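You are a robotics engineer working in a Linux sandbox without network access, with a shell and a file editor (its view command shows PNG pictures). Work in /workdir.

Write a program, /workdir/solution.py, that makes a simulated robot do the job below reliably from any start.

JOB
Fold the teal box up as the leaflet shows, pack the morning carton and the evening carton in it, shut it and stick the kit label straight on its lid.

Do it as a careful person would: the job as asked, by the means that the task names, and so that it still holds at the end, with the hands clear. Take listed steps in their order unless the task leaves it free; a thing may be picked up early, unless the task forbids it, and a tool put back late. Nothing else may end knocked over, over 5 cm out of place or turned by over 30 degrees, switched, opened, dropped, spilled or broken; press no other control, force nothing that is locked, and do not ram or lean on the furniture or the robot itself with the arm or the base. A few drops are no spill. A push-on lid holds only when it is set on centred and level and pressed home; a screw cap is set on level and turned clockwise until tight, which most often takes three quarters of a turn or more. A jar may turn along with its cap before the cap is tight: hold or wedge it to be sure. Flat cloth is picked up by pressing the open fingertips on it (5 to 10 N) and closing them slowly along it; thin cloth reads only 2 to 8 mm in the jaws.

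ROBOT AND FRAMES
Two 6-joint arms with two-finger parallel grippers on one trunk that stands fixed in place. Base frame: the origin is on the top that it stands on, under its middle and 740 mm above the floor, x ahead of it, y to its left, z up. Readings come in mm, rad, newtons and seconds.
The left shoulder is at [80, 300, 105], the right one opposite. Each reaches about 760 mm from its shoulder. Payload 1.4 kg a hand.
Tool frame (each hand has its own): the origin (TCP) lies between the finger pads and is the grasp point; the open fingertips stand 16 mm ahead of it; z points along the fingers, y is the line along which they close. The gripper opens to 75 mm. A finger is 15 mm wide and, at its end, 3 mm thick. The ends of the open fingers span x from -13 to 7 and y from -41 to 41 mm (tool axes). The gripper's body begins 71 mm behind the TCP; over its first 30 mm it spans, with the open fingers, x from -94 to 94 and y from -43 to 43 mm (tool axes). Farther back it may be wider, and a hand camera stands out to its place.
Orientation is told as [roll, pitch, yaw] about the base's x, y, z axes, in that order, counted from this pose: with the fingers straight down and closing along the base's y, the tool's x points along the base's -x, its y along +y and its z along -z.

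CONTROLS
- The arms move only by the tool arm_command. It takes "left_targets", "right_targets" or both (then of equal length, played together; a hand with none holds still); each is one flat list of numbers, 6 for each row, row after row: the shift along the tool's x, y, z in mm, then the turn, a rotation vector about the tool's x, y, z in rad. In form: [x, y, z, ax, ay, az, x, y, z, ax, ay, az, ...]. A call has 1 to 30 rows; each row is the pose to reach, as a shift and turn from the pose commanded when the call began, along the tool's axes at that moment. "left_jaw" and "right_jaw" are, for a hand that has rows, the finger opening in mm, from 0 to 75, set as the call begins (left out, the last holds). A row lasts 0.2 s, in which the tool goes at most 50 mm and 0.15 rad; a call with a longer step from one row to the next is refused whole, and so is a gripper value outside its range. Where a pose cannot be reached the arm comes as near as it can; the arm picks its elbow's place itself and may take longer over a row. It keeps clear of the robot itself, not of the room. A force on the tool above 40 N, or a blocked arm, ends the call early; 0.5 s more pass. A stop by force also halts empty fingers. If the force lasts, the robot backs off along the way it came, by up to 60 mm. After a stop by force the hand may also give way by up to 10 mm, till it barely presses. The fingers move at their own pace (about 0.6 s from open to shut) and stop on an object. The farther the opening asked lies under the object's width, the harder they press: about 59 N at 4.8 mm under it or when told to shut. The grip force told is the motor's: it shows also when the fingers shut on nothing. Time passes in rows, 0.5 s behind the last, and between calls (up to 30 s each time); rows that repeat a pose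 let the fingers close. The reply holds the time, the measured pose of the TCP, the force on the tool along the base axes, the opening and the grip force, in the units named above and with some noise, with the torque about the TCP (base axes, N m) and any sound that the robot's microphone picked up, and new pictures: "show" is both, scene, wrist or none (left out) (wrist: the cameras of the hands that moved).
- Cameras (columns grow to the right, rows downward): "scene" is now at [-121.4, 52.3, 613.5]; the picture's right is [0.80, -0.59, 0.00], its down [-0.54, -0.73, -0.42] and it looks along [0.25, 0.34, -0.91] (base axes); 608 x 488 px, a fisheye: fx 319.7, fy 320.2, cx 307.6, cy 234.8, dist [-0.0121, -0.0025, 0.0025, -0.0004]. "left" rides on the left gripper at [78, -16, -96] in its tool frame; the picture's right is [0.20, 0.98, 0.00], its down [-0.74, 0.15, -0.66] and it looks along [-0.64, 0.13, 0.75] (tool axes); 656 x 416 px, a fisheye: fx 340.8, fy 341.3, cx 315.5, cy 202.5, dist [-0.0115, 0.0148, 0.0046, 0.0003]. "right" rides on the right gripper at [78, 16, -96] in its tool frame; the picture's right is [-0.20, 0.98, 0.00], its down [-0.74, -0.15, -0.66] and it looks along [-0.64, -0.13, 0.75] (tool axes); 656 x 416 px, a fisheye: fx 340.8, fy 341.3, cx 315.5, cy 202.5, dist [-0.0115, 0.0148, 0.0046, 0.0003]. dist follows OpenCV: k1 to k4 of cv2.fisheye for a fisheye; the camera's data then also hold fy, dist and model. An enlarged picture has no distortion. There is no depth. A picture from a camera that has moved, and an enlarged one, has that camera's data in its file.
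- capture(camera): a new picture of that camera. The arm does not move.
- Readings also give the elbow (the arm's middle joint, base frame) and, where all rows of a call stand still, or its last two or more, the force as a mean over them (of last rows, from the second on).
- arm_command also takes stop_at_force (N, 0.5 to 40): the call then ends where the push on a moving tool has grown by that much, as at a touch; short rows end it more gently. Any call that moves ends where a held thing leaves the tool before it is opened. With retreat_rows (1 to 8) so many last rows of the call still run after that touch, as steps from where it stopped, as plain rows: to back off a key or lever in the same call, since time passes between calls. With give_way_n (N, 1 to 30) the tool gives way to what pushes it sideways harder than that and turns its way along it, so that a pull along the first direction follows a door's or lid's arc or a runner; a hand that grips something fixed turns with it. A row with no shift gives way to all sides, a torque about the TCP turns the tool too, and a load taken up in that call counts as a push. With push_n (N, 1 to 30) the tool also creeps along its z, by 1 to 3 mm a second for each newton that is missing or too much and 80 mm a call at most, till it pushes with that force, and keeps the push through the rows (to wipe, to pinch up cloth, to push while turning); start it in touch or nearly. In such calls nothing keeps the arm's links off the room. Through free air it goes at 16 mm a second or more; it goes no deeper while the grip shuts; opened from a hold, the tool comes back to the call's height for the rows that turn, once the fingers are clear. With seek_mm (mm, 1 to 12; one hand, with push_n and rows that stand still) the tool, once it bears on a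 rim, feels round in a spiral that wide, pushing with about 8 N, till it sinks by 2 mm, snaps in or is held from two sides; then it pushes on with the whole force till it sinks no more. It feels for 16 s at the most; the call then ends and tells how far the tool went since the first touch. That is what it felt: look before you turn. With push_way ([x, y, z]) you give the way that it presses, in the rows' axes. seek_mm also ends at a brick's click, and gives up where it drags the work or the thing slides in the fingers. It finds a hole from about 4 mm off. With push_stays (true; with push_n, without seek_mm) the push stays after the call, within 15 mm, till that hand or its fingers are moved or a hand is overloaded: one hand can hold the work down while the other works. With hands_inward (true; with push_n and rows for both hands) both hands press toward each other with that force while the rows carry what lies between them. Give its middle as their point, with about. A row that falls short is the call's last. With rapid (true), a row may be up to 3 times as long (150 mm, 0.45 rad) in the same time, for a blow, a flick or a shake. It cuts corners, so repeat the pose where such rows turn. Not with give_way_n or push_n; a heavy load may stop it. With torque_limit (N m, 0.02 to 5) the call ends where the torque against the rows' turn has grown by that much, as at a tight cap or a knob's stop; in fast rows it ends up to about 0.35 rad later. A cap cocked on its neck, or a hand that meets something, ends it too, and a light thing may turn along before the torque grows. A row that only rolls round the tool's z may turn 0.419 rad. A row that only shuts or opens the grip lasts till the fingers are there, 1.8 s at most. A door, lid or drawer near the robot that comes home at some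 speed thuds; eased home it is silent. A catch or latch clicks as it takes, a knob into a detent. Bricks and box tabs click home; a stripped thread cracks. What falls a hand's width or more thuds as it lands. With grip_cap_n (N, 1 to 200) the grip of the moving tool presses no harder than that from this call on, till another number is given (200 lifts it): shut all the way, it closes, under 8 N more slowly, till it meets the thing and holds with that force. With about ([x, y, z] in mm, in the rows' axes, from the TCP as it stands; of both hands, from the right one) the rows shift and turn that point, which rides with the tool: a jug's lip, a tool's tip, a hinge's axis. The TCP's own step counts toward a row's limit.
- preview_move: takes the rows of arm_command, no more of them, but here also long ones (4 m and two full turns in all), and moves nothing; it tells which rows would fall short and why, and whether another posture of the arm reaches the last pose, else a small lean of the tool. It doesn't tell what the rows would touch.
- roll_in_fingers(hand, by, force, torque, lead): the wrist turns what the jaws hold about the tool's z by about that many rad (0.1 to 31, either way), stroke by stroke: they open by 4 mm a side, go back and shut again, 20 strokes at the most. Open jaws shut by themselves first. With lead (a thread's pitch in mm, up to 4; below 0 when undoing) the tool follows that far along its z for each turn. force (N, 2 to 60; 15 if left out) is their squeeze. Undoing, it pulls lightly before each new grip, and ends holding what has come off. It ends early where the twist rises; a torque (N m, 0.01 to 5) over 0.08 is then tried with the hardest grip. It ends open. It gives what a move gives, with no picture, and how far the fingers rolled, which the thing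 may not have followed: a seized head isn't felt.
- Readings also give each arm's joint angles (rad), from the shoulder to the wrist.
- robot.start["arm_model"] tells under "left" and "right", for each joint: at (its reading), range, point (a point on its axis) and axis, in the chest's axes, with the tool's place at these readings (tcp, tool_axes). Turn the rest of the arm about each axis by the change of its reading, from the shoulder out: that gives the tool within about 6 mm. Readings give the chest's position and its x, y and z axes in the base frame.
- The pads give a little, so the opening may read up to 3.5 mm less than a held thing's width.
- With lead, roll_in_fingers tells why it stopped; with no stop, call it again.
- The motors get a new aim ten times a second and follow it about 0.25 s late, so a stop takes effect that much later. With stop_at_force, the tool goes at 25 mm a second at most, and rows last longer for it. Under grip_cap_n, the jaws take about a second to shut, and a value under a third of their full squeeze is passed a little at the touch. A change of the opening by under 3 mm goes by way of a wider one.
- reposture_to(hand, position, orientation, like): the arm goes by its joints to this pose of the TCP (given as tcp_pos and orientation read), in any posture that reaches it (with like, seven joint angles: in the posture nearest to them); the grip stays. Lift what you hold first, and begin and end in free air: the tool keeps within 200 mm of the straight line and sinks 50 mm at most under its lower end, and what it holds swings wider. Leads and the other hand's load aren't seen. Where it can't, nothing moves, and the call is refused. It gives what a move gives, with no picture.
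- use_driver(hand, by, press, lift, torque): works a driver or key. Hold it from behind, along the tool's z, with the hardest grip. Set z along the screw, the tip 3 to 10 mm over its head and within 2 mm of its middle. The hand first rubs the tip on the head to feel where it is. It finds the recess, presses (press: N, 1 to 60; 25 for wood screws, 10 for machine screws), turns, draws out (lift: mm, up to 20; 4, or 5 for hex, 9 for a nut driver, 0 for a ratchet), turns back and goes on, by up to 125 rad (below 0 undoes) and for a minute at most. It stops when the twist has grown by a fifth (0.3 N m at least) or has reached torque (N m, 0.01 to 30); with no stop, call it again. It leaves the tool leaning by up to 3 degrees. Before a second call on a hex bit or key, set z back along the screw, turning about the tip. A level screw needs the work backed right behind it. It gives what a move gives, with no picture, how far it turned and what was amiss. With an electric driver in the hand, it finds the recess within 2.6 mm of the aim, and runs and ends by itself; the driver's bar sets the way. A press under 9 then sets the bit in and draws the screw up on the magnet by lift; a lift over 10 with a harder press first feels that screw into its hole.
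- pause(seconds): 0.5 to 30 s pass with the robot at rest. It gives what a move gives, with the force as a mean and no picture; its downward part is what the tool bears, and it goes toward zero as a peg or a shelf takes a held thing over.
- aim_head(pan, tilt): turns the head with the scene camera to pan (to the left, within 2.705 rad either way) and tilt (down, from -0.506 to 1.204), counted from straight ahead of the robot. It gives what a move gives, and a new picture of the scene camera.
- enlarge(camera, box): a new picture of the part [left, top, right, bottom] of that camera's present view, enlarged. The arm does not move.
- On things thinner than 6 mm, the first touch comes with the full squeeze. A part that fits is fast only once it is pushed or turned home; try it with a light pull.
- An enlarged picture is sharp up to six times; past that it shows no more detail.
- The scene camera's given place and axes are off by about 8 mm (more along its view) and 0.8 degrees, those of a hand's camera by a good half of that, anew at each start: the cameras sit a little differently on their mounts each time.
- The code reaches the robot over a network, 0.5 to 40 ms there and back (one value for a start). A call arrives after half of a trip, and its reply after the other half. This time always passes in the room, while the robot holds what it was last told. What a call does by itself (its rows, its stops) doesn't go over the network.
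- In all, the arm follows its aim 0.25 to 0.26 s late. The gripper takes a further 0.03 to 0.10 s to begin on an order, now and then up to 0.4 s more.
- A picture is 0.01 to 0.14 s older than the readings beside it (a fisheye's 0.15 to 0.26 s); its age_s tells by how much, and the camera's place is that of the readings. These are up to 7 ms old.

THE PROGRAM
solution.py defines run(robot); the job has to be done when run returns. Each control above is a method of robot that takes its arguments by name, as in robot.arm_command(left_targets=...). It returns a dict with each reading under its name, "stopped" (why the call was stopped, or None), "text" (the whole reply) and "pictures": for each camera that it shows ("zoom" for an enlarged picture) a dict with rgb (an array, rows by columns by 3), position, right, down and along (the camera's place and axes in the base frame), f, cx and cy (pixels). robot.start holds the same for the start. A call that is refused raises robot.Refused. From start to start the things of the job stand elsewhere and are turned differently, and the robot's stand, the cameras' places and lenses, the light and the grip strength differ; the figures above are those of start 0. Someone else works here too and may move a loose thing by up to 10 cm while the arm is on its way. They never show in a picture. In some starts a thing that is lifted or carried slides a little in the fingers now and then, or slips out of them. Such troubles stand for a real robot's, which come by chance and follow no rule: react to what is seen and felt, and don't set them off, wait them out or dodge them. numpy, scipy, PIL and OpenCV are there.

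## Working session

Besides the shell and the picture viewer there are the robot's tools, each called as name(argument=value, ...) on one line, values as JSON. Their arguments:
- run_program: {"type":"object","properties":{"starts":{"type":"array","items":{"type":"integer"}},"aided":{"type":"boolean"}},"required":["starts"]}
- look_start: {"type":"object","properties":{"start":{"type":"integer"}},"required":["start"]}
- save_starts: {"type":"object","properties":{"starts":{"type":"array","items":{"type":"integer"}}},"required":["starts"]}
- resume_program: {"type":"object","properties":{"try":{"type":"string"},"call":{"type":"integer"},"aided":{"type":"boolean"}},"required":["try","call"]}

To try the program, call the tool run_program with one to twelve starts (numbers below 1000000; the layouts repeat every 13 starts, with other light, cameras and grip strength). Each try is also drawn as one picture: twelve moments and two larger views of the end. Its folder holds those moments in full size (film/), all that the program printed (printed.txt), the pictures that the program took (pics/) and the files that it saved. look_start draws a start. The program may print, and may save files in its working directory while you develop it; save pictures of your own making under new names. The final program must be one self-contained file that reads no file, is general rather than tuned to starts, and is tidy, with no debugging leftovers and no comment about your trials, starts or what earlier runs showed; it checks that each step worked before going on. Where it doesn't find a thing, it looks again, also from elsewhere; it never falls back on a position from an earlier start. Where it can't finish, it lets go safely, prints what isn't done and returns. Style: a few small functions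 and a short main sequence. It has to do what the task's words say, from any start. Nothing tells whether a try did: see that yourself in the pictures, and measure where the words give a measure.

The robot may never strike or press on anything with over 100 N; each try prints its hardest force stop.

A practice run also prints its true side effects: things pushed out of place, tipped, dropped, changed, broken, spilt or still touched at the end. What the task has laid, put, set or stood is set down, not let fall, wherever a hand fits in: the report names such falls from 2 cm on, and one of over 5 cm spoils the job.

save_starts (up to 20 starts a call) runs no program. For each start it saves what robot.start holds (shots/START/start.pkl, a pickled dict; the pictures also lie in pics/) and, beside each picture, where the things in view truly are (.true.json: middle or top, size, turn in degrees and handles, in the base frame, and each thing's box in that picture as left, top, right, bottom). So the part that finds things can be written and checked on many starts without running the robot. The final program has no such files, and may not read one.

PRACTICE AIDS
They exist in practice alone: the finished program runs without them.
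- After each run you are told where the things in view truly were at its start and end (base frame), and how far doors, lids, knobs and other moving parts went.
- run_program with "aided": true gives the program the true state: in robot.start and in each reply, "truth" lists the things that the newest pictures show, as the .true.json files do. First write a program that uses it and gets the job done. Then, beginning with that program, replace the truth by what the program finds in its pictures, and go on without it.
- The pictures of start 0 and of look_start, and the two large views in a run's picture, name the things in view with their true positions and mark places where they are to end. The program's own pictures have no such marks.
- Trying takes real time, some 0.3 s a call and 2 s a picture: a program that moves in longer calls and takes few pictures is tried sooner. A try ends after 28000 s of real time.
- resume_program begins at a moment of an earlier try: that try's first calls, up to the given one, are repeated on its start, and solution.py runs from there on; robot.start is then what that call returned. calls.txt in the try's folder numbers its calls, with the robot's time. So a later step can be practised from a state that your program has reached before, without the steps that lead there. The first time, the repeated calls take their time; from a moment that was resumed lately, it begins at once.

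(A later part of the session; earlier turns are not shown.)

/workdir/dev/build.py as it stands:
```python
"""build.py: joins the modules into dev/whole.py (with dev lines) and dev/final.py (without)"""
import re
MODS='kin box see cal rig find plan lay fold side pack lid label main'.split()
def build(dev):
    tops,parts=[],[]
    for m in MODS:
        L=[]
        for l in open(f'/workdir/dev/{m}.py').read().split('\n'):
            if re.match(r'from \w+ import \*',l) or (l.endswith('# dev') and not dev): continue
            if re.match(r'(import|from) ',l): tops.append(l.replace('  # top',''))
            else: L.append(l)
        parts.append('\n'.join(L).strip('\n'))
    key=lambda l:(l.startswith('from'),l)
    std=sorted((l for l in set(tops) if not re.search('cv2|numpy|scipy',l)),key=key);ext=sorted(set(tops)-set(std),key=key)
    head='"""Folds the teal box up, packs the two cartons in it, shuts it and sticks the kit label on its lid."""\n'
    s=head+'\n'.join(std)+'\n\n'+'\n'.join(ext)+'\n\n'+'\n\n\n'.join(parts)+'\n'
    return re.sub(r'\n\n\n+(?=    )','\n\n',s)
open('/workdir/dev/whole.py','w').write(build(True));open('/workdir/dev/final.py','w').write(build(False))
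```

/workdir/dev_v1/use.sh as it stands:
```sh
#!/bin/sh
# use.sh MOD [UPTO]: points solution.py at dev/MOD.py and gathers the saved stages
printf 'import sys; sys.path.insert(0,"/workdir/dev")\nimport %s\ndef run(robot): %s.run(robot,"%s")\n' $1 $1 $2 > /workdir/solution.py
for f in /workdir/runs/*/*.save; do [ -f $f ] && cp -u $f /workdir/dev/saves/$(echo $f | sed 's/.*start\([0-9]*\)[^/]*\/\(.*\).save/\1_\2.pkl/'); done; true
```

```bash
cd /workdir; cat solution.py; cat dev/use.sh; ls dev; wc -l dev/*.py | tail -40
```

```text
import sys; sys.path.insert(0,"/workdir/dev")
import lab as m
def run(robot): m.run(robot,"",3,3000)
#!/bin/sh
# use.sh UPTO MOST_TROUBLES REAL_LIMIT: builds, points solution.py at the lab and gathers the saved stages
cd /workdir/dev; python3 build.py
printf 'import sys; sys.path.insert(0,"/workdir/dev")\nimport %s as m\ndef run(robot): m.run(robot,"%s",%s,%s)\n' ${MOD:-lab} "$1" ${2:-2} ${3:-9e9} > /workdir/solution.py
for f in /workdir/runs/0[6-9]*/*.save /workdir/runs/[1-9]*/*.save; do [ -f $f ] && cp -u $f /workdir/dev/saves/$(echo $f | sed 's/.*start\([0-9]*\)[^/]*\/\(.*\).save/\1_\2.pkl/'); done; true
__pycache__
ana.py
box.py
build.py
cal.py
cal_10.pkl
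cal_23.pkl
calls.py
e_.py
ed.py
fake.py
final.py
find.py
fk.sh
fold.py
geo.py
kin.py
lab.py
label.py
lay.py
lid.py
main.py
meet.py
mont.py
old
old2
old3
pack.py
path.py
plan.py
probes.pkl
q1.py
q2.py
rig.py
rig0.py
saves
scan.py
see.py
show.py
side.py
sum.sh
t_.py
tf.py
use.sh
v1.py
v2.py
v3.py
v4.py
whole.py
why.py
    40 dev/ana.py
    82 dev/box.py
    18 dev/build.py
    65 dev/cal.py
     7 dev/calls.py
    89 dev/e_.py
     8 dev/ed.py
    78 dev/fake.py
  1971 dev/final.py
   107 dev/find.py
   201 dev/fold.py
    56 dev/geo.py
   204 dev/kin.py
    83 dev/lab.py
   136 dev/label.py
   125 dev/lay.py
    95 dev/lid.py
   190 dev/main.py
    14 dev/meet.py
    26 dev/mont.py
    74 dev/pack.py
     9 dev/path.py
   111 dev/plan.py
    22 dev/q1.py
    40 dev/q2.py
   273 dev/rig.py
    29 dev/rig0.py
     9 dev/scan.py
   219 dev/see.py
     6 dev/show.py
   137 dev/side.py
    15 dev/t_.py
    10 dev/tf.py
    35 dev/v1.py
    10 dev/v2.py
    16 dev/v3.py
    15 dev/v4.py
  2020 dev/whole.py
    43 dev/why.py
  6688 total
```

```bash
cd /workdir/dev; cat main.py; cat lab.py; cat build.py; cat sum.sh; cat fk.sh
```

```text
from label import *

# ---- The job ----

# A picture that shows something unforeseen may also leave the reckoning without an answer.
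MISHAPS = (Trouble, ValueError, IndexError, cv2.error)


def list_holds(rig):
    """The ways to hold the box, as arm and grip, each with a function that tells how good places of the box are for it."""
    return {(arm, grip): judge(rig, hand, lambda stand_in: take_hold(stand_in, grip)) for hand, arm in rig.arms.items()
            for grip in [on_front] + [on_side] * int(rig.folds.get(hand + " outer", 0) > 80)}


def slide(arm, grip, goal):
    take_hold(arm, grip)
    end, arm.rig.box = goal @ inverse(arm.rig.box) @ arm.goal, goal
    arm.move(shift(z=2) @ arm.goal, shift(z=2) @ end, (end, -8 * Z), step=12)
    arm.rig.note(f"slid {place_of(goal) * [1, 1, 57.3]}", arm)  # dev
    locate(arm.rig)


def move_box(rig, holds, goal, worker):
    """Slides the box to a goal, by preference not with the working hand; if need be the grip is changed on the way."""
    def liking(first, last):
        room = min(holds[first](rig.box), holds[last](goal), 6)
        return room + 3 * (first == last) + (first[0].grip is first[1]) + (last[0].hand != worker) + (last[1] is on_side) / 2

    first, last = max(itertools.product(holds, holds), key=lambda pair: liking(*pair))
    if first != last:
        slide(*first, best_place(rig, all_of(holds[first], holds[last]), goal)[1])
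    slide(*last, goal)


def perform(rig, step, hands, panels, *demands):
    """Takes a step with the hand that has most room for it, if need be with the box at a better place."""
    merits = {hand: all_of(judge(rig, hand, step), *demands) for hand in hands}
    score, hand = best((merit(rig.box), hand) for hand, merit in merits.items())
    rig.note(f">> {step.__name__} {hand} {score:.0f}")  # dev
    if score < 8 and rig.folds.get("front", 0) > 30 > rig.folds.get("lid", 0):
        holds = list_holds(rig)
        better, goal, other = best((*best_place(rig, all_of(merit, any_of(*holds.values())), rig.box), hand) for hand, merit in merits.items())
        rig.note(f"better {other} {better:.0f} {place_of(goal) * [1, 1, 57.3]}")  # dev
        if better > score + 3:
            hand = other
            move_box(rig, holds, goal, hand)
    rig.mishaps.append(((step, hand), rig.box))
    step(rig.arms[hand])
    rig.mishaps.pop()
    for arm in (rig.arms[hand], rig.arms[hand].other):
        if not arm.grip:
            arm.park()
    locate(rig, panels)
    rig.save(rig.stage)  # dev


def fold(rig, panel, least, step):
    """Folds a panel unless it stands at an angle already, and once more if it springs back too far."""
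    for slack in (0, 4):
        if rig.folds.get(panel, 0) < least - slack:
            perform(rig, step, [hand for hand in SIDE if hand in panel] or SIDE, [panel])
    rig.check(rig.folds[panel] > least - 12, f"the {panel} panel springs back")


def get_bearings(rig):
    survey(rig)
    calibrate(rig)
    survey(rig)
    locate(rig)


def fold_walls(rig):
    """Before a standing leaflet there is no room to tip the box until its lid is raised."""
    if not rig.folds.get("back"):
        lay_out(rig, [lift_lid, bend_back] + ([] if rig.walls else [bend_front, grip_front]))
        rig.save(rig.stage)  # dev
    fold(rig, "back", 8, lift_lid)
    fold(rig, "back", 35, bend_back)
    if rig.folds.get("front", 0) < 30 and not rig.folds.get("base"):
        lay_out(rig, [bend_front, grip_front])
    fold(rig, "front", 35, bend_front)
    fold(rig, "back", 68, raise_back)


def first_hand(rig):
    """The hand on whose side the box had better be closed first."""
    def worst(hand, other):
        return min(best_place(rig, judge(rig, *task), rig.box)[0]
                   for task in ((hand, raise_side), (hand, close_first_side), (other, close_second_side)))

    return max(itertools.permutations(SIDE), key=lambda hands: worst(*hands))


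def ears(hand):
    return [hand + " front ear", hand + " back ear"]


def fold_ears(rig, hand):
    for ear, step in zip(ears(hand), (fold_front_ear, fold_back_ear)):
        fold(rig, ear, 78, step)


def fold_side(rig, hand, close):
    if rig.folds.get(hand + " outer", 0) < 30:
        fold_ears(rig, hand)
        fold(rig, hand + " outer", 36, raise_side)
    if not rig.arms[hand].clicked or rig.folds[hand + " outer"] < 75:
        perform(rig, close, [hand], [hand + " outer"])
    rig.check(rig.folds[hand + " outer"] > 75, f"the {hand} side springs open")
    rig.folds.update(dict.fromkeys(side_panels(hand) + ears(hand), 90))


def pack_carton(rig, name, height):
    rig.park()
    if name in rig.things or not is_packed(rig, name, height):
        pack(rig, name, height)
        rig.park()
        rig.check(is_packed(rig, name, height), f"the {name} carton is not in the box")


def shut_box(rig):
    if 28 < rig.folds.get("lid", 0) < 60:
        perform(rig, fold_tuck, SIDE, ["lid", "tuck"])
    if rig.folds.get("lid", 0) < 60:
        for hand in SIDE:
            fold(rig, hand + " wing", 86, fold_wing)
        fold(rig, "tuck", 45, fold_tuck)
    perform(rig, shut_lid, SIDE, ["lid"], suits_label(rig))
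    rig.check(rig.folds["back"] + rig.folds["lid"] > 174, "the lid springs open")


def stick_label(rig):
    arm, spot, camera = take_label(rig)
    locate(rig)
    target = lay_label(arm, spot, camera)
    smooth_label(arm)
    rig.park()
    find_label(rig, target)


def let_go(rig):
    """Gets both hands clear, whatever has just stopped them."""
    for _ in range(4):
        try:
            for arm in rig.arms.values():
                arm.load = []
            return rig.park()
        except Trouble:
            rig.note(f"while letting go: {__import__('sys').exc_info()[1]}")  # dev
            continue


def persist(rig, stage, *arguments, panels=(), tries=4):
    """Does a stage of the job; after a mishap it lets go, looks at the box and at these panels and takes the stage up again."""
    if rig.skip(stage, arguments): return  # dev
    for tried in range(tries):
        try:
            if tried and rig.borders is not None:
                locate(rig, panels)
            return stage(rig, *arguments)
        except MISHAPS:
            rig.failed()  # dev
            let_go(rig)
            if tried == tries - 1:
                raise


def fold_up(rig):
    persist(rig, get_bearings)
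    persist(rig, fold_walls, panels=["base", "back", "front"], tries=8)
    first, second = first_hand(rig)
    first, second = rig.__dict__.setdefault("order", (first, second))  # dev
    persist(rig, fold_ears, second, panels=ears(second))
    for hand, close in ((first, close_first_side), (second, close_second_side)):
        persist(rig, fold_side, hand, close, panels=side_panels(hand) + ears(hand), tries=6)


def run(robot):
    rig, undone = Rig(robot), ["folding the box up", "packing the cartons", "shutting the box", "sticking the label on"]
    try:
        fold_up(rig)
        del undone[0]
        persist(rig, pack_carton, "morning", CARD)
        persist(rig, pack_carton, "evening", CARD + TOPS["morning"])
        del undone[0]
        persist(rig, shut_box, panels=["lid", "tuck", "left wing", "right wing"])
        del undone[0]
        persist(rig, stick_label)
    except MISHAPS as mishap:
        print(f"Stopped: {mishap}. Not done: {', '.join(undone)}.")
"""development helpers"""
import pickle, os, re, glob, time, json, numpy as np
import whole
from whole import *
from rig0 import Rec
np.set_printoptions(precision=1,suppress=True,linewidth=200)
LONG={'front wall':'front','back wall':'back','tuck flap':'tuck','outer wall':'outer','wall top':'top','inner wall':'inner','lid wing':'wing'}
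def pname(n):
    n=n.replace('teal box ','')
    for a,b in LONG.items(): n=n.replace(a,b)
    return n
def short(n): return n if n in ('lid','tuck') else n[0].upper() if ' ' not in n else n[0]+''.join(w[0] for w in n.split()[1:]).upper()
def angles(r): return {pname(t['name']):t['now'] for t in r.get('truth',[]) if 'now' in t and t['name'].startswith('teal')}
def thing(r,name='teal box'): return ([t for t in r.get('truth',[]) if t['name']==name]+[None])[0]
def tplace(t): return place(*t['centre'][:2],np.radians(t['yaw']))
def fl(F): return ' '.join(f'{short(k)}{v:.0f}' for k,v in sorted(F.items()) if abs(v)>1.5 and not(abs(v-89.5)<2.2 and k[-3:] in('ear','ter','ner','top')))
def tline(r):
    b=thing(r)
    return (f"box{[int(v) for v in b['centre']]}{b['yaw']:.0f}/{b['tilt']} ".replace(', ',',') if b else '')+fl(angles(r))
def fmt(v): return '('+' '.join(f'{x:.1f}' for x in v)+')'
NO=lambda:int(re.search(r'start(\d+)',os.getcwd()).group(1))
def truths(no):
    T={t['name']:t for t in json.load(open(f'/workdir/shots/{no%13}/pics/000_scene.true.json'))['things']}
    lab=tplace(T['kit label']) if 'kit label' in T else place(185,-477,-np.pi/2)
    return tplace(T['teal box']),{'label':lab@shift(z=75),**{n:tplace(T[n+' carton'])@shift(z=17) for n in ('morning','evening')}}
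class Stop(Exception): pass
class Lab(Rig):
    fake=False;upto='';troubles=0;most=2;limit=9e9
    def __init__(s,robot):
        super().__init__(robot if s.fake else Rec(robot)); s.out=open('out.txt','w');s.stage=0;s.true={};s.gauge=SAME;s.t0=time.time();Lab.one=s
        if s.fake: robot.rig=s
        if robot.start['clock']>0.5:
            d=pickle.load(open(min(glob.glob(f'/workdir/dev/saves/{NO()}_*.pkl'),key=lambda f:abs(float(f.split('_')[-1][:-4])-robot.start['clock'])),'rb'));s.robot.n=d.pop('n')
            for h,a in d.pop('arms').items(): a['load']=a['load'] or [];s.arms[h].__dict__.update(a);s.arms[h].hear(robot.start)
            s.__dict__.update(d);s.skipping=True;s.troubles=0
    def skip(s,stage,args):
        name=stage.__name__+''.join('_'+a for a in args if isinstance(a,str))
        if getattr(s,'skipping',0) and name!=s.stage: return True
        s.skipping=False;s.stage=name;s.save(name)
        if s.upto and name.startswith(s.upto): raise Stop
    def failed(s):
        import traceback,sys;e=sys.exc_info()[1];print('TROUBLE',str(e)[:230],[t.name for t in traceback.extract_tb(e.__traceback__)[2:] if t.name not in('perform','fold','check','play','take_up')],file=s.out,flush=True);s.note('then',*s.arms.values());s.troubles+=1
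        if s.fake: print('TROUBLE',e)
        if s.troubles>s.most:
            if not s.fake: s.robot.capture(camera='scene');look_at(s,s.card())
            raise Stop
    def note(rig,tag,*arms,point=TIP,box=False):
        o=''
        if rig.fake: rig.robot.report(tag)
        for a in arms:
            I=inverse(rig.box);w=a.where(point)
            o+=f'{a.hand[0]}:{fmt(w)} e{fmt(w-a.where(point,a.goal))} F{fmt(a.mirror*(I[:3,:3]@a.felt))} w{a.width:.1f} '
        if box:
            B,F,q,P=rig.fitted;T=rig.robot.angles;o+=f'q{q:.2f} B{fmt(place_of(B)*[1,1,57.3])} '
            if rig.robot.box: o+=f'err{fmt(place_of(inverse(rig.gauge@tplace(rig.robot.box))@B)*[1,1,57.3])} '
            o+=' '.join(f'{short(k)}{F[k]:.0f}'+(f'/{T[k]:.0f}' if k in T else '') for k in P)
        print(f'[{rig.robot.n}]',tag,o,tline(rig.state) if arms else '',*rig.robot.__dict__.pop('heard',[]),file=rig.out,flush=True)
    def save(s,name):
        if s.fake or s.robot.n in (0,getattr(s,'saved',0)) and name==getattr(s,'savedname',name): return
        if s.gauge is SAME and s.robot.box and s.borders is not None: s.gauge=s.box@inverse(tplace(s.robot.box));print('gauge',fmt(place_of(s.gauge)*[1,1,57.3]),file=s.out)
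        s.call('pause',seconds=.5);s.saved,s.savedname=s.robot.n,name
        d={k:v for k,v in s.__dict__.items() if k not in ('robot','state','arms','out','t0')};d['n']=s.robot.n
        d['scene']=View(s.scene.lens,s.scene_error)
        d['arms']={h:{k:v for k,v in a.__dict__.items() if k!='rig'} for h,a in s.arms.items()}
        pickle.dump(d,open(f'{s.state["clock"]:.1f}.save','wb'));print(f'=== call {s.robot.n} t={s.state["clock"]:.0f} real={time.time()-s.t0:.0f} {name}',file=s.out,flush=True)
        if time.time()-s.t0>s.limit: raise Stop
def run(robot,upto='',most=2,limit=9e9):
    whole.Rig=Lab;Lab.upto,Lab.most,Lab.limit=upto,most,limit
    try: whole.run(robot);print('END',file=Lab.one.out,flush=True)
    except Stop: pass
    except Exception:
        import traceback;traceback.print_exc(file=Lab.one.out);Lab.one.out.flush()
        if Lab.fake: raise
def zoom(arm,point,half=45):
    v=View(pickle.load(open(f'/workdir/shots/{NO()%13}/start.pkl','rb'))['pictures'][arm.hand]);u=v.pixels(arm.mirror[[1,0,2]]*point,mount(arm.hand)@from_row(arm.errors[16:]))
    arm.rig.robot.enlarge(camera=arm.hand,box=np.r_[u-half,u+half].astype(int).tolist())
def trial(f):
    def run(robot,*a):
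        rig=Lab(robot)
        try: f(rig)
        except Exception:
            import traceback;traceback.print_exc(file=rig.out);rig.out.flush()
    return run
"""build.py: joins the modules into dev/whole.py (with dev lines) and dev/final.py (without)"""
import re
MODS='kin box see cal rig find plan lay fold side pack lid label main'.split()
def build(dev):
    tops,parts=[],[]
    for m in MODS:
        L=[]
        for l in open(f'/workdir/dev/{m}.py').read().split('\n'):
            if re.match(r'from \w+ import \*',l) or (l.endswith('# dev') and not dev): continue
            if re.match(r'(import|from) ',l): tops.append(l.replace('  # top',''))
            else: L.append(l)
        parts.append('\n'.join(L).strip('\n'))
    key=lambda l:(l.startswith('from'),l)
    std=sorted((l for l in set(tops) if not re.search('cv2|numpy|scipy',l)),key=key);ext=sorted(set(tops)-set(std),key=key)
    head='"""Folds the teal box up, packs the two cartons in it, shuts it and sticks the kit label on its lid."""\n'
    s=head+'\n'.join(std)+'\n\n'+'\n'.join(ext)+'\n\n'+'\n\n\n'.join(parts)+'\n'
    return re.sub(r'\n\n\n+(?=    )','\n\n',s)
open('/workdir/dev/whole.py','w').write(build(True));open('/workdir/dev/final.py','w').write(build(False))
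#!/bin/sh
# sum.sh RUN: one line per step
for d in /workdir/runs/$1_*; do echo "-- $(basename $d)"; awk '/>>/{printf "%s %s%s ",$3,substr($4,1,1),$5} /better/{printf "->%s%s ",substr($3,1,1),$4} / pushed /{printf "p "} /located/{l=$0; sub(/.*\) /,"",l); sub(/ +$/,"",l)} /^===/{if(l!="")printf "%s ",l; l=""; printf "@%s; ",$3} /TROUBLE|^G |Error|END|poor|tight|letting/{printf "\n%s\n",substr($0,1,170)} END{print ""}' $d/out.txt | grep -v '^$'; done
#!/bin/sh
cd /workdir/dev; python3 build.py; export OMP_NUM_THREADS=1
python3 fake.py $1 $3 > /tmp/a.txt 2>&1 & python3 fake.py $2 $3 > /tmp/b.txt 2>&1; wait; cat /tmp/a.txt /tmp/b.txt | cut -c1-170
for n in $(echo $1,$2 | tr , ' '); do echo -n "$n: "; grep -E '>>|better|goal|grasp|tight|presser' /tmp/fake_start$n/out.txt | awk '{if($2==">>"){if(p!="")printf "%s; ",p; n=$3; p=($5<6)?n" "$4" "$5:""} else if($2=="better"){p=($4<6)?n" "$3" "$4:""} else if($2=="tight") printf "tight%s@%s; ",$4,$1; else if($3<8||($2=="grasp"&&NF>5&&($3<42||$4<3))) printf "%s %s %s; ",$2,$3,$4} END{print p}'; done
```

```bash
cd /workdir/dev; cat lid.py label.py
```

```text
from pack import *

# ---- The lid ----


def fold_wing(arm):
    take_hold(arm.other, on_side)
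    lid = panel_frames(arm.rig.folds)["lid"]

    def at(angle, shifted=0, force=0):
        way = lid[:3, :3] @ ray(X, Z, angle + 90)
        where = carry(lid, (76.6, 151, 1.5) + 38 * ray(X, Z, angle)) - 6 * way
        return arm.at(where + shifted, (52, np.interp(angle, [0, 70], [16, 35]), np.interp(angle, [70, 130], [0, 80])), TIP, force * way)

    fold_flap(arm, arm.hand + " wing", at, 2.1, 158)


def fold_tuck(arm):
    """Bends the tuck flap so far alone that it stays springy enough to hold the lid shut; a lid that leans is bent back."""
    def at(lid, tuck, back=0):
        flap = panel_frames({**folds, "lid": lid, "tuck": tuck})["tuck"] @ shift(0, 210, 1.5) @ turn("x", -np.pi / 2)
        return arm.at((55, 0, 28), (55, 0, 90), (0.5, 0, 16 + back), box=arm.rig.box @ flap)

    take_hold(arm.other, on_side)
    folds = arm.rig.folds
    start = folds.get("lid", 0), folds.get("tuck", 0)
    bent, end = (-0.2 * start[0], 100), (0.2 * start[0], 59)
    arm.travel(at(*start, 50), jaw=50)
    arm.move(at(*start), step=14)
    arm.pinch(30, 1, 6)
    arm.move(*[at(*angles) for angles in np.linspace(start, bent, 21)])
    arm.rig.note("turned", arm)  # dev
    arm.rig.call("pause", seconds=7)
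    arm.move(*[at(*angles) for angles in np.linspace(bent, end, 9)])
    folds["lid"], folds["tuck"] = end
    arm.will_leave((at(*end, 50), 14))


def on_lid(arm, x, y, above=0, force=0, stance=(35, 10, 0)):
    return arm.at((x, y, LID_TOP + 1.5 + above), stance, TIP, -force * Z)


def hold_rim(arm):
    def at(above, force=0):
        return arm.at((85.5, -12, 62 + above), (45, 10, 0), (3, -2, 16), -force * Z)

    arm.rig.park()
    locate(arm.rig)
    arm.travel(at(30), jaw=1)
    arm.move(at(8), at(0), at(0, 13), step=6)
    arm.will_leave((at(30), 1))


def draw_lid(arm):
    """A fingertip on the tuck flap first creases the lid, then bends the flap under and draws it in behind the front wall."""
    def at(state, shifted=0):
        back, lid, tuck, spot, force, pull = state
        flap = panel_frames({"back": back, "lid": lid, "tuck": tuck})["tuck"]
        return arm.at(carry(flap, (0, 210 + spot, 0)) + shifted, (35, 30, 90), (5.8, -2.5, 16), flap[:3, :3] @ (0, pull, force))

    hold_rim(arm.other)
    back, lid, tuck = (arm.rig.folds.get(name, 0) for name in ("back", "lid", "tuck"))
    start, begun, creased = (back, lid, tuck, 16, 0.4, 0), (90, lid + 6, 70, 16, 1.8, 0.6), (90, 70, 70, 16, 1.6, 0.5)
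    eased, bent, drawn = (88, 40, 56, 29, 0, 0), (90, 46, 110, 29, 3, 0), (90, 71, 110, 29, 3, 0.7)
    arm.travel(at(start, 25 * Z)[0], jaw=1)
    arm.move(at(start), at(begun), step=7)
    follow(arm, at, np.linspace(begun, creased, 16), 4, 10)
    arm.rig.call("pause", seconds=7)
    arm.leave(*[at(state) for state in np.linspace(creased, (86, 33, 52, 16, 0, 0), 8)], at((86, 35, 52, 29, 0, 0)))
    arm.rig.note("eased", arm)  # dev
    follow(arm, at, np.r_[np.linspace(eased, bent, 12), np.linspace(bent, drawn, 12)], 4, 6)
    arm.rig.call("pause", seconds=4)
    arm.rig.folds.update(back=90, lid=70, tuck=100)
    arm.leave(at((90, 71, 97, 29, 0, 0)), at((90, 71, 97, 29, 0, 0), (0, -22, 10)), step=5)
    arm.rig.note("drawn", arm)  # dev


def shut_lid(arm):
    def at(angle, above=0, force=0):
        _, y, z = (0, 51.5, 1.5 + above) + 84 * ray(Z, -Y, angle)
        return on_lid(arm, 10, y, z, force)

    rig = arm.rig
    if rig.folds.get("lid", 0) < 60:
        draw_lid(arm)
        arm.park()
        locate(rig, ["lid", "tuck"])
    start = rig.folds["back"] + rig.folds["lid"] - 90
    rig.check(start > 58, "the tuck flap has not gone in")
    arm.travel(at(start, 30), jaw=1)
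    arm.move(at(start, 8), *[at(angle, 0, 2) for angle in np.linspace(start, 90, 7)], at(90, 0, 9), step=8)
    rig.call("pause", seconds=8)
    rig.note("pressed", arm)  # dev
    arm.leave(at(90), at(90, 35))
    rig.folds.update(lid=90, tuck=90)
from lid import *

# ---- The label ----

FINGER_EDGE = np.array([(6, 2, 16), (-5, 2, 16), (-17, 4, 3), (-30, 7, -11), (-50, 15, -32), (6, 7, -11), (6, 15, -32)])
LABEL_PLACE = shift(20, 0, LID_TOP)
# The ways to lay the label: its turn on the lid and the hand's tilt.
FLIPS, TILTS = grid((0, np.pi), np.radians((35, 43, 51, 60)))


def label_spot(azimuth):
    """Where the fingertips pinch the label, with y along the fingers."""
    return shift(np.clip(20 * azimuth, -15, 15), -28 - 5 * abs(np.sin(azimuth))) @ turn("z", azimuth)


def pinching(tilt, camera, jaw=0):
    """The hand's pose about its lower fingertip, with its camera to the right (1) or to the left (-1)."""
    return turn("x", tilt) @ aim([0, 0, 16], -Z, camera * X) @ shift(y=-camera * jaw / 2)


def scoop(azimuth, tilt, camera):
    """Poses by which the lower finger gets under the label's overhang and lifts it, and the pose that pinches it."""
    low = -2 - 15 / np.tan(tilt)
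    return np.array([label_spot(azimuth) @ shift(0, y, z) @ pinching(tilt, camera, jaw)
                     for y, z, jaw in ((-28, 30, 50), (-28, low, 50), (0, low, 50), (0, 1, 50), (0, 1, 14), (0, 1, 0))])


def laying(target, spot, tilt, camera, share=0):
    """The hand's pose with the label's far edge at its place; at share 1 the label is straight, at 0 it lies flat."""
    reach, slope = carry(inverse(spot), outline("label"))[:, 1].max(), share * (np.pi / 2 - tilt)
    return target @ spot @ shift(0, reach * (1 - np.cos(slope)), reach * np.sin(slope) + 3.5) @ pinching(tilt, camera)


def label_presser(arm):
    """A function that gives stations on the label, with the hand turned so that it has most room beside the other one."""
    def at(stance, x, y, above=0, force=0):
        return on_lid(arm, x + arm.side * LABEL_PLACE[0, 3], y, above + 2, force, stance)

    def room(stance):
        poses = np.array([at(stance, *where)[0] for where in ((12, 0), (12, 0, 30), (24, 37), (24, -37))])
        return min(*arm.room(poses), *hands_gap(arm, poses[:2], arm.other.goal), 18) - abs(stance[0] - 30) / 10 - abs(stance[2]) / 50

    stance = max(itertools.product((15, 30, 45), (-12, 12), (-45, 0, 45, 90, 135)), key=room)
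    arm.rig.note(f"presser {room(stance):.0f} {stance}")  # dev
    return partial(at, stance)


def feeder_gap(spheres):
    beyond = np.abs(spheres[..., :3] - (0, 38, -50)) - (60, 61, 50)
    return (length(np.maximum(beyond, 0)) + np.minimum(beyond.max(-1), 0) - spheres[..., 3]).min(-1)


def hands_gap(arm, own, other):
    return gap(*(balls(hand, joints(hand, T))[..., 1:13, :] for hand, T in ((arm.hand, own), (arm.other.hand, other))))


def laying_merits(arm, spot, camera, places):
    """How good each way to lay the label is, with the box at each of the places."""
    targets = places[..., None, :, :] @ LABEL_PLACE @ turn("z", FLIPS)
    low, high = laying(targets, spot, TILTS, camera), shift(z=25) @ laying(targets, spot, TILTS, camera, 1)
    presser = places[..., None, :, :] @ inverse(arm.rig.box) @ on_lid(arm.other, 12 - arm.side * LABEL_PLACE[0, 3], 0)[0]
    room = np.min([arm.room(low), arm.room(high), np.minimum(hands_gap(arm, low, presser), arm.other.room(presser)) + 10], 0)
    return np.minimum(room, 15) + 20 * (TILTS - 1)


def list_scoops(rig, label):
    """The ways to take the label from its feeder, the best first: merit, poses, arm, spot and the camera's side."""
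    options, tilts = [], np.radians(np.arange(30, 76, 5))
    for arm, azimuth, camera in itertools.product(rig.arms.values(), np.radians(np.arange(-90, 91, 10)), (1, -1)):
        poses = scoop(azimuth, tilts, camera)
        own = balls(arm.hand, joints(arm.hand, label @ poses))[..., 1:, :]
        room = np.minimum(arm.room(label @ poses), feeder_gap(as_balls(carry(inverse(label), own[..., :3]), own[..., 3:]))).min(0)
        finger = as_balls(carry(poses[2][:, None], (FINGER_EDGE + 25 * Y) * [1, camera, 1]))
        merits = 2 * np.minimum(room, 6) + 4 * np.minimum(feeder_gap(finger), 2) + 20 * tilts
        options.append((*best(zip(merits, poses.swapaxes(0, 1))), arm, label_spot(azimuth), camera))
    return sorted(options, key=lambda option: -option[0])


def suits_label(rig):
    """A function that tells how good places of the box are for sticking the label on."""
    scoops = list_scoops(rig, rig.things["label"])[:6]
    return lambda places: np.max([merit - scoops[0][0] + laying_merits(*held, places).max(-1) for merit, _, *held in scoops], 0)


def label_grasp(rig, label):
    merit, poses, arm, *held = best((merit + laying_merits(*held, rig.box).max(), poses, *held) for merit, poses, *held in list_scoops(rig, label))
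    rig.note(f"grasp {merit:.0f} {laying_merits(arm, *held, rig.box).max():.0f} {arm.hand} {place_of(held[0]) * [1, 1, 57.3]} {np.degrees(np.arccos(-poses[0, 2, 2])):.0f}")  # dev
    return arm, 50, poses[0], poses, *held


def take_label(rig):
    arm, poses, spot, camera = approach(rig, "label", lambda label: label_grasp(rig, label))
    label = rig.things["label"]
    arm.move(*label @ poses[:4], step=6)
    rig.note("scooped", arm)  # dev
    arm.move(label @ poses[4], jaw=14, step=7, rest=1)
    arm.move(label @ poses[5], jaw=0, rest=3)
    arm.leave(label @ shift(0, 22, 65) @ poses[5], step=4)
    arm.load = [(4, x, 0, 50, 35) for x in (-20, 20)]
    return arm, spot, camera


def find_label(rig, guess):
    seen = recognise(view := look_at(rig, carry(guess, outline("label")), 25), "label", guess, 25, range(-40, 41, 8))
    rig.note(f"label {view.score:.2f} {None if seen is None else place_of(inverse(guess) @ seen) * [1, 1, 57.3]}")  # dev
    rig.check(seen is not None, "the label is lost")
    return seen


def lay_label(arm, spot, camera):
    """Lays the label down from its far edge on; the other hand pins it while the fingers draw out."""
    rig, presser = arm.rig, arm.other
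    _, target, tilt = best(zip(laying_merits(arm, spot, camera, rig.box), LABEL_PLACE @ turn("z", FLIPS), TILTS))
    bring_to_box(arm, shift(z=25) @ laying(target, spot, tilt, camera, 1))
    target = rig.box @ target
    fingers = arm.pose @ inverse(pinching(np.pi / 2, camera))
    spot = inverse(find_label(rig, fingers @ inverse(spot))) @ fingers
    arm.move(*[shift(z=z) @ laying(target, spot, tilt, camera, 1) for z in (20, 8)], step=6)
    arm.move(*[laying(target, spot, tilt, camera, share) for share in np.linspace(1, 0, 9)], step=4)
    on_label = label_presser(presser)
    presser.travel(on_label(12, 0, 30), jaw=1)
    presser.move(on_label(12, 0, 6), on_label(12, 0), on_label(12, 0, 0, 7), step=6)
    rig.note("pinned", arm, presser)  # dev
    out = [target @ spot @ shift(0, y, z) @ pinching(tilt, camera, 12) for y, z in ((0, 4.5), (-35, 5.5), (-45, 32))]
    arm.load = []
    arm.move(out[0], jaw=12, rest=2)
    arm.leave(*out[1:], step=3)
    return target


def smooth_label(arm):
    on_label = label_presser(arm)
    arm.travel(on_label(14, 0, 30), jaw=1)
    for x in (12, 24):
        arm.leave(on_label(x, 0, 5), *[on_label(x, y, 0, 4) for y in (0, 37, -37)], on_label(x, -37, 5), step=10)
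    arm.rise(30)
```

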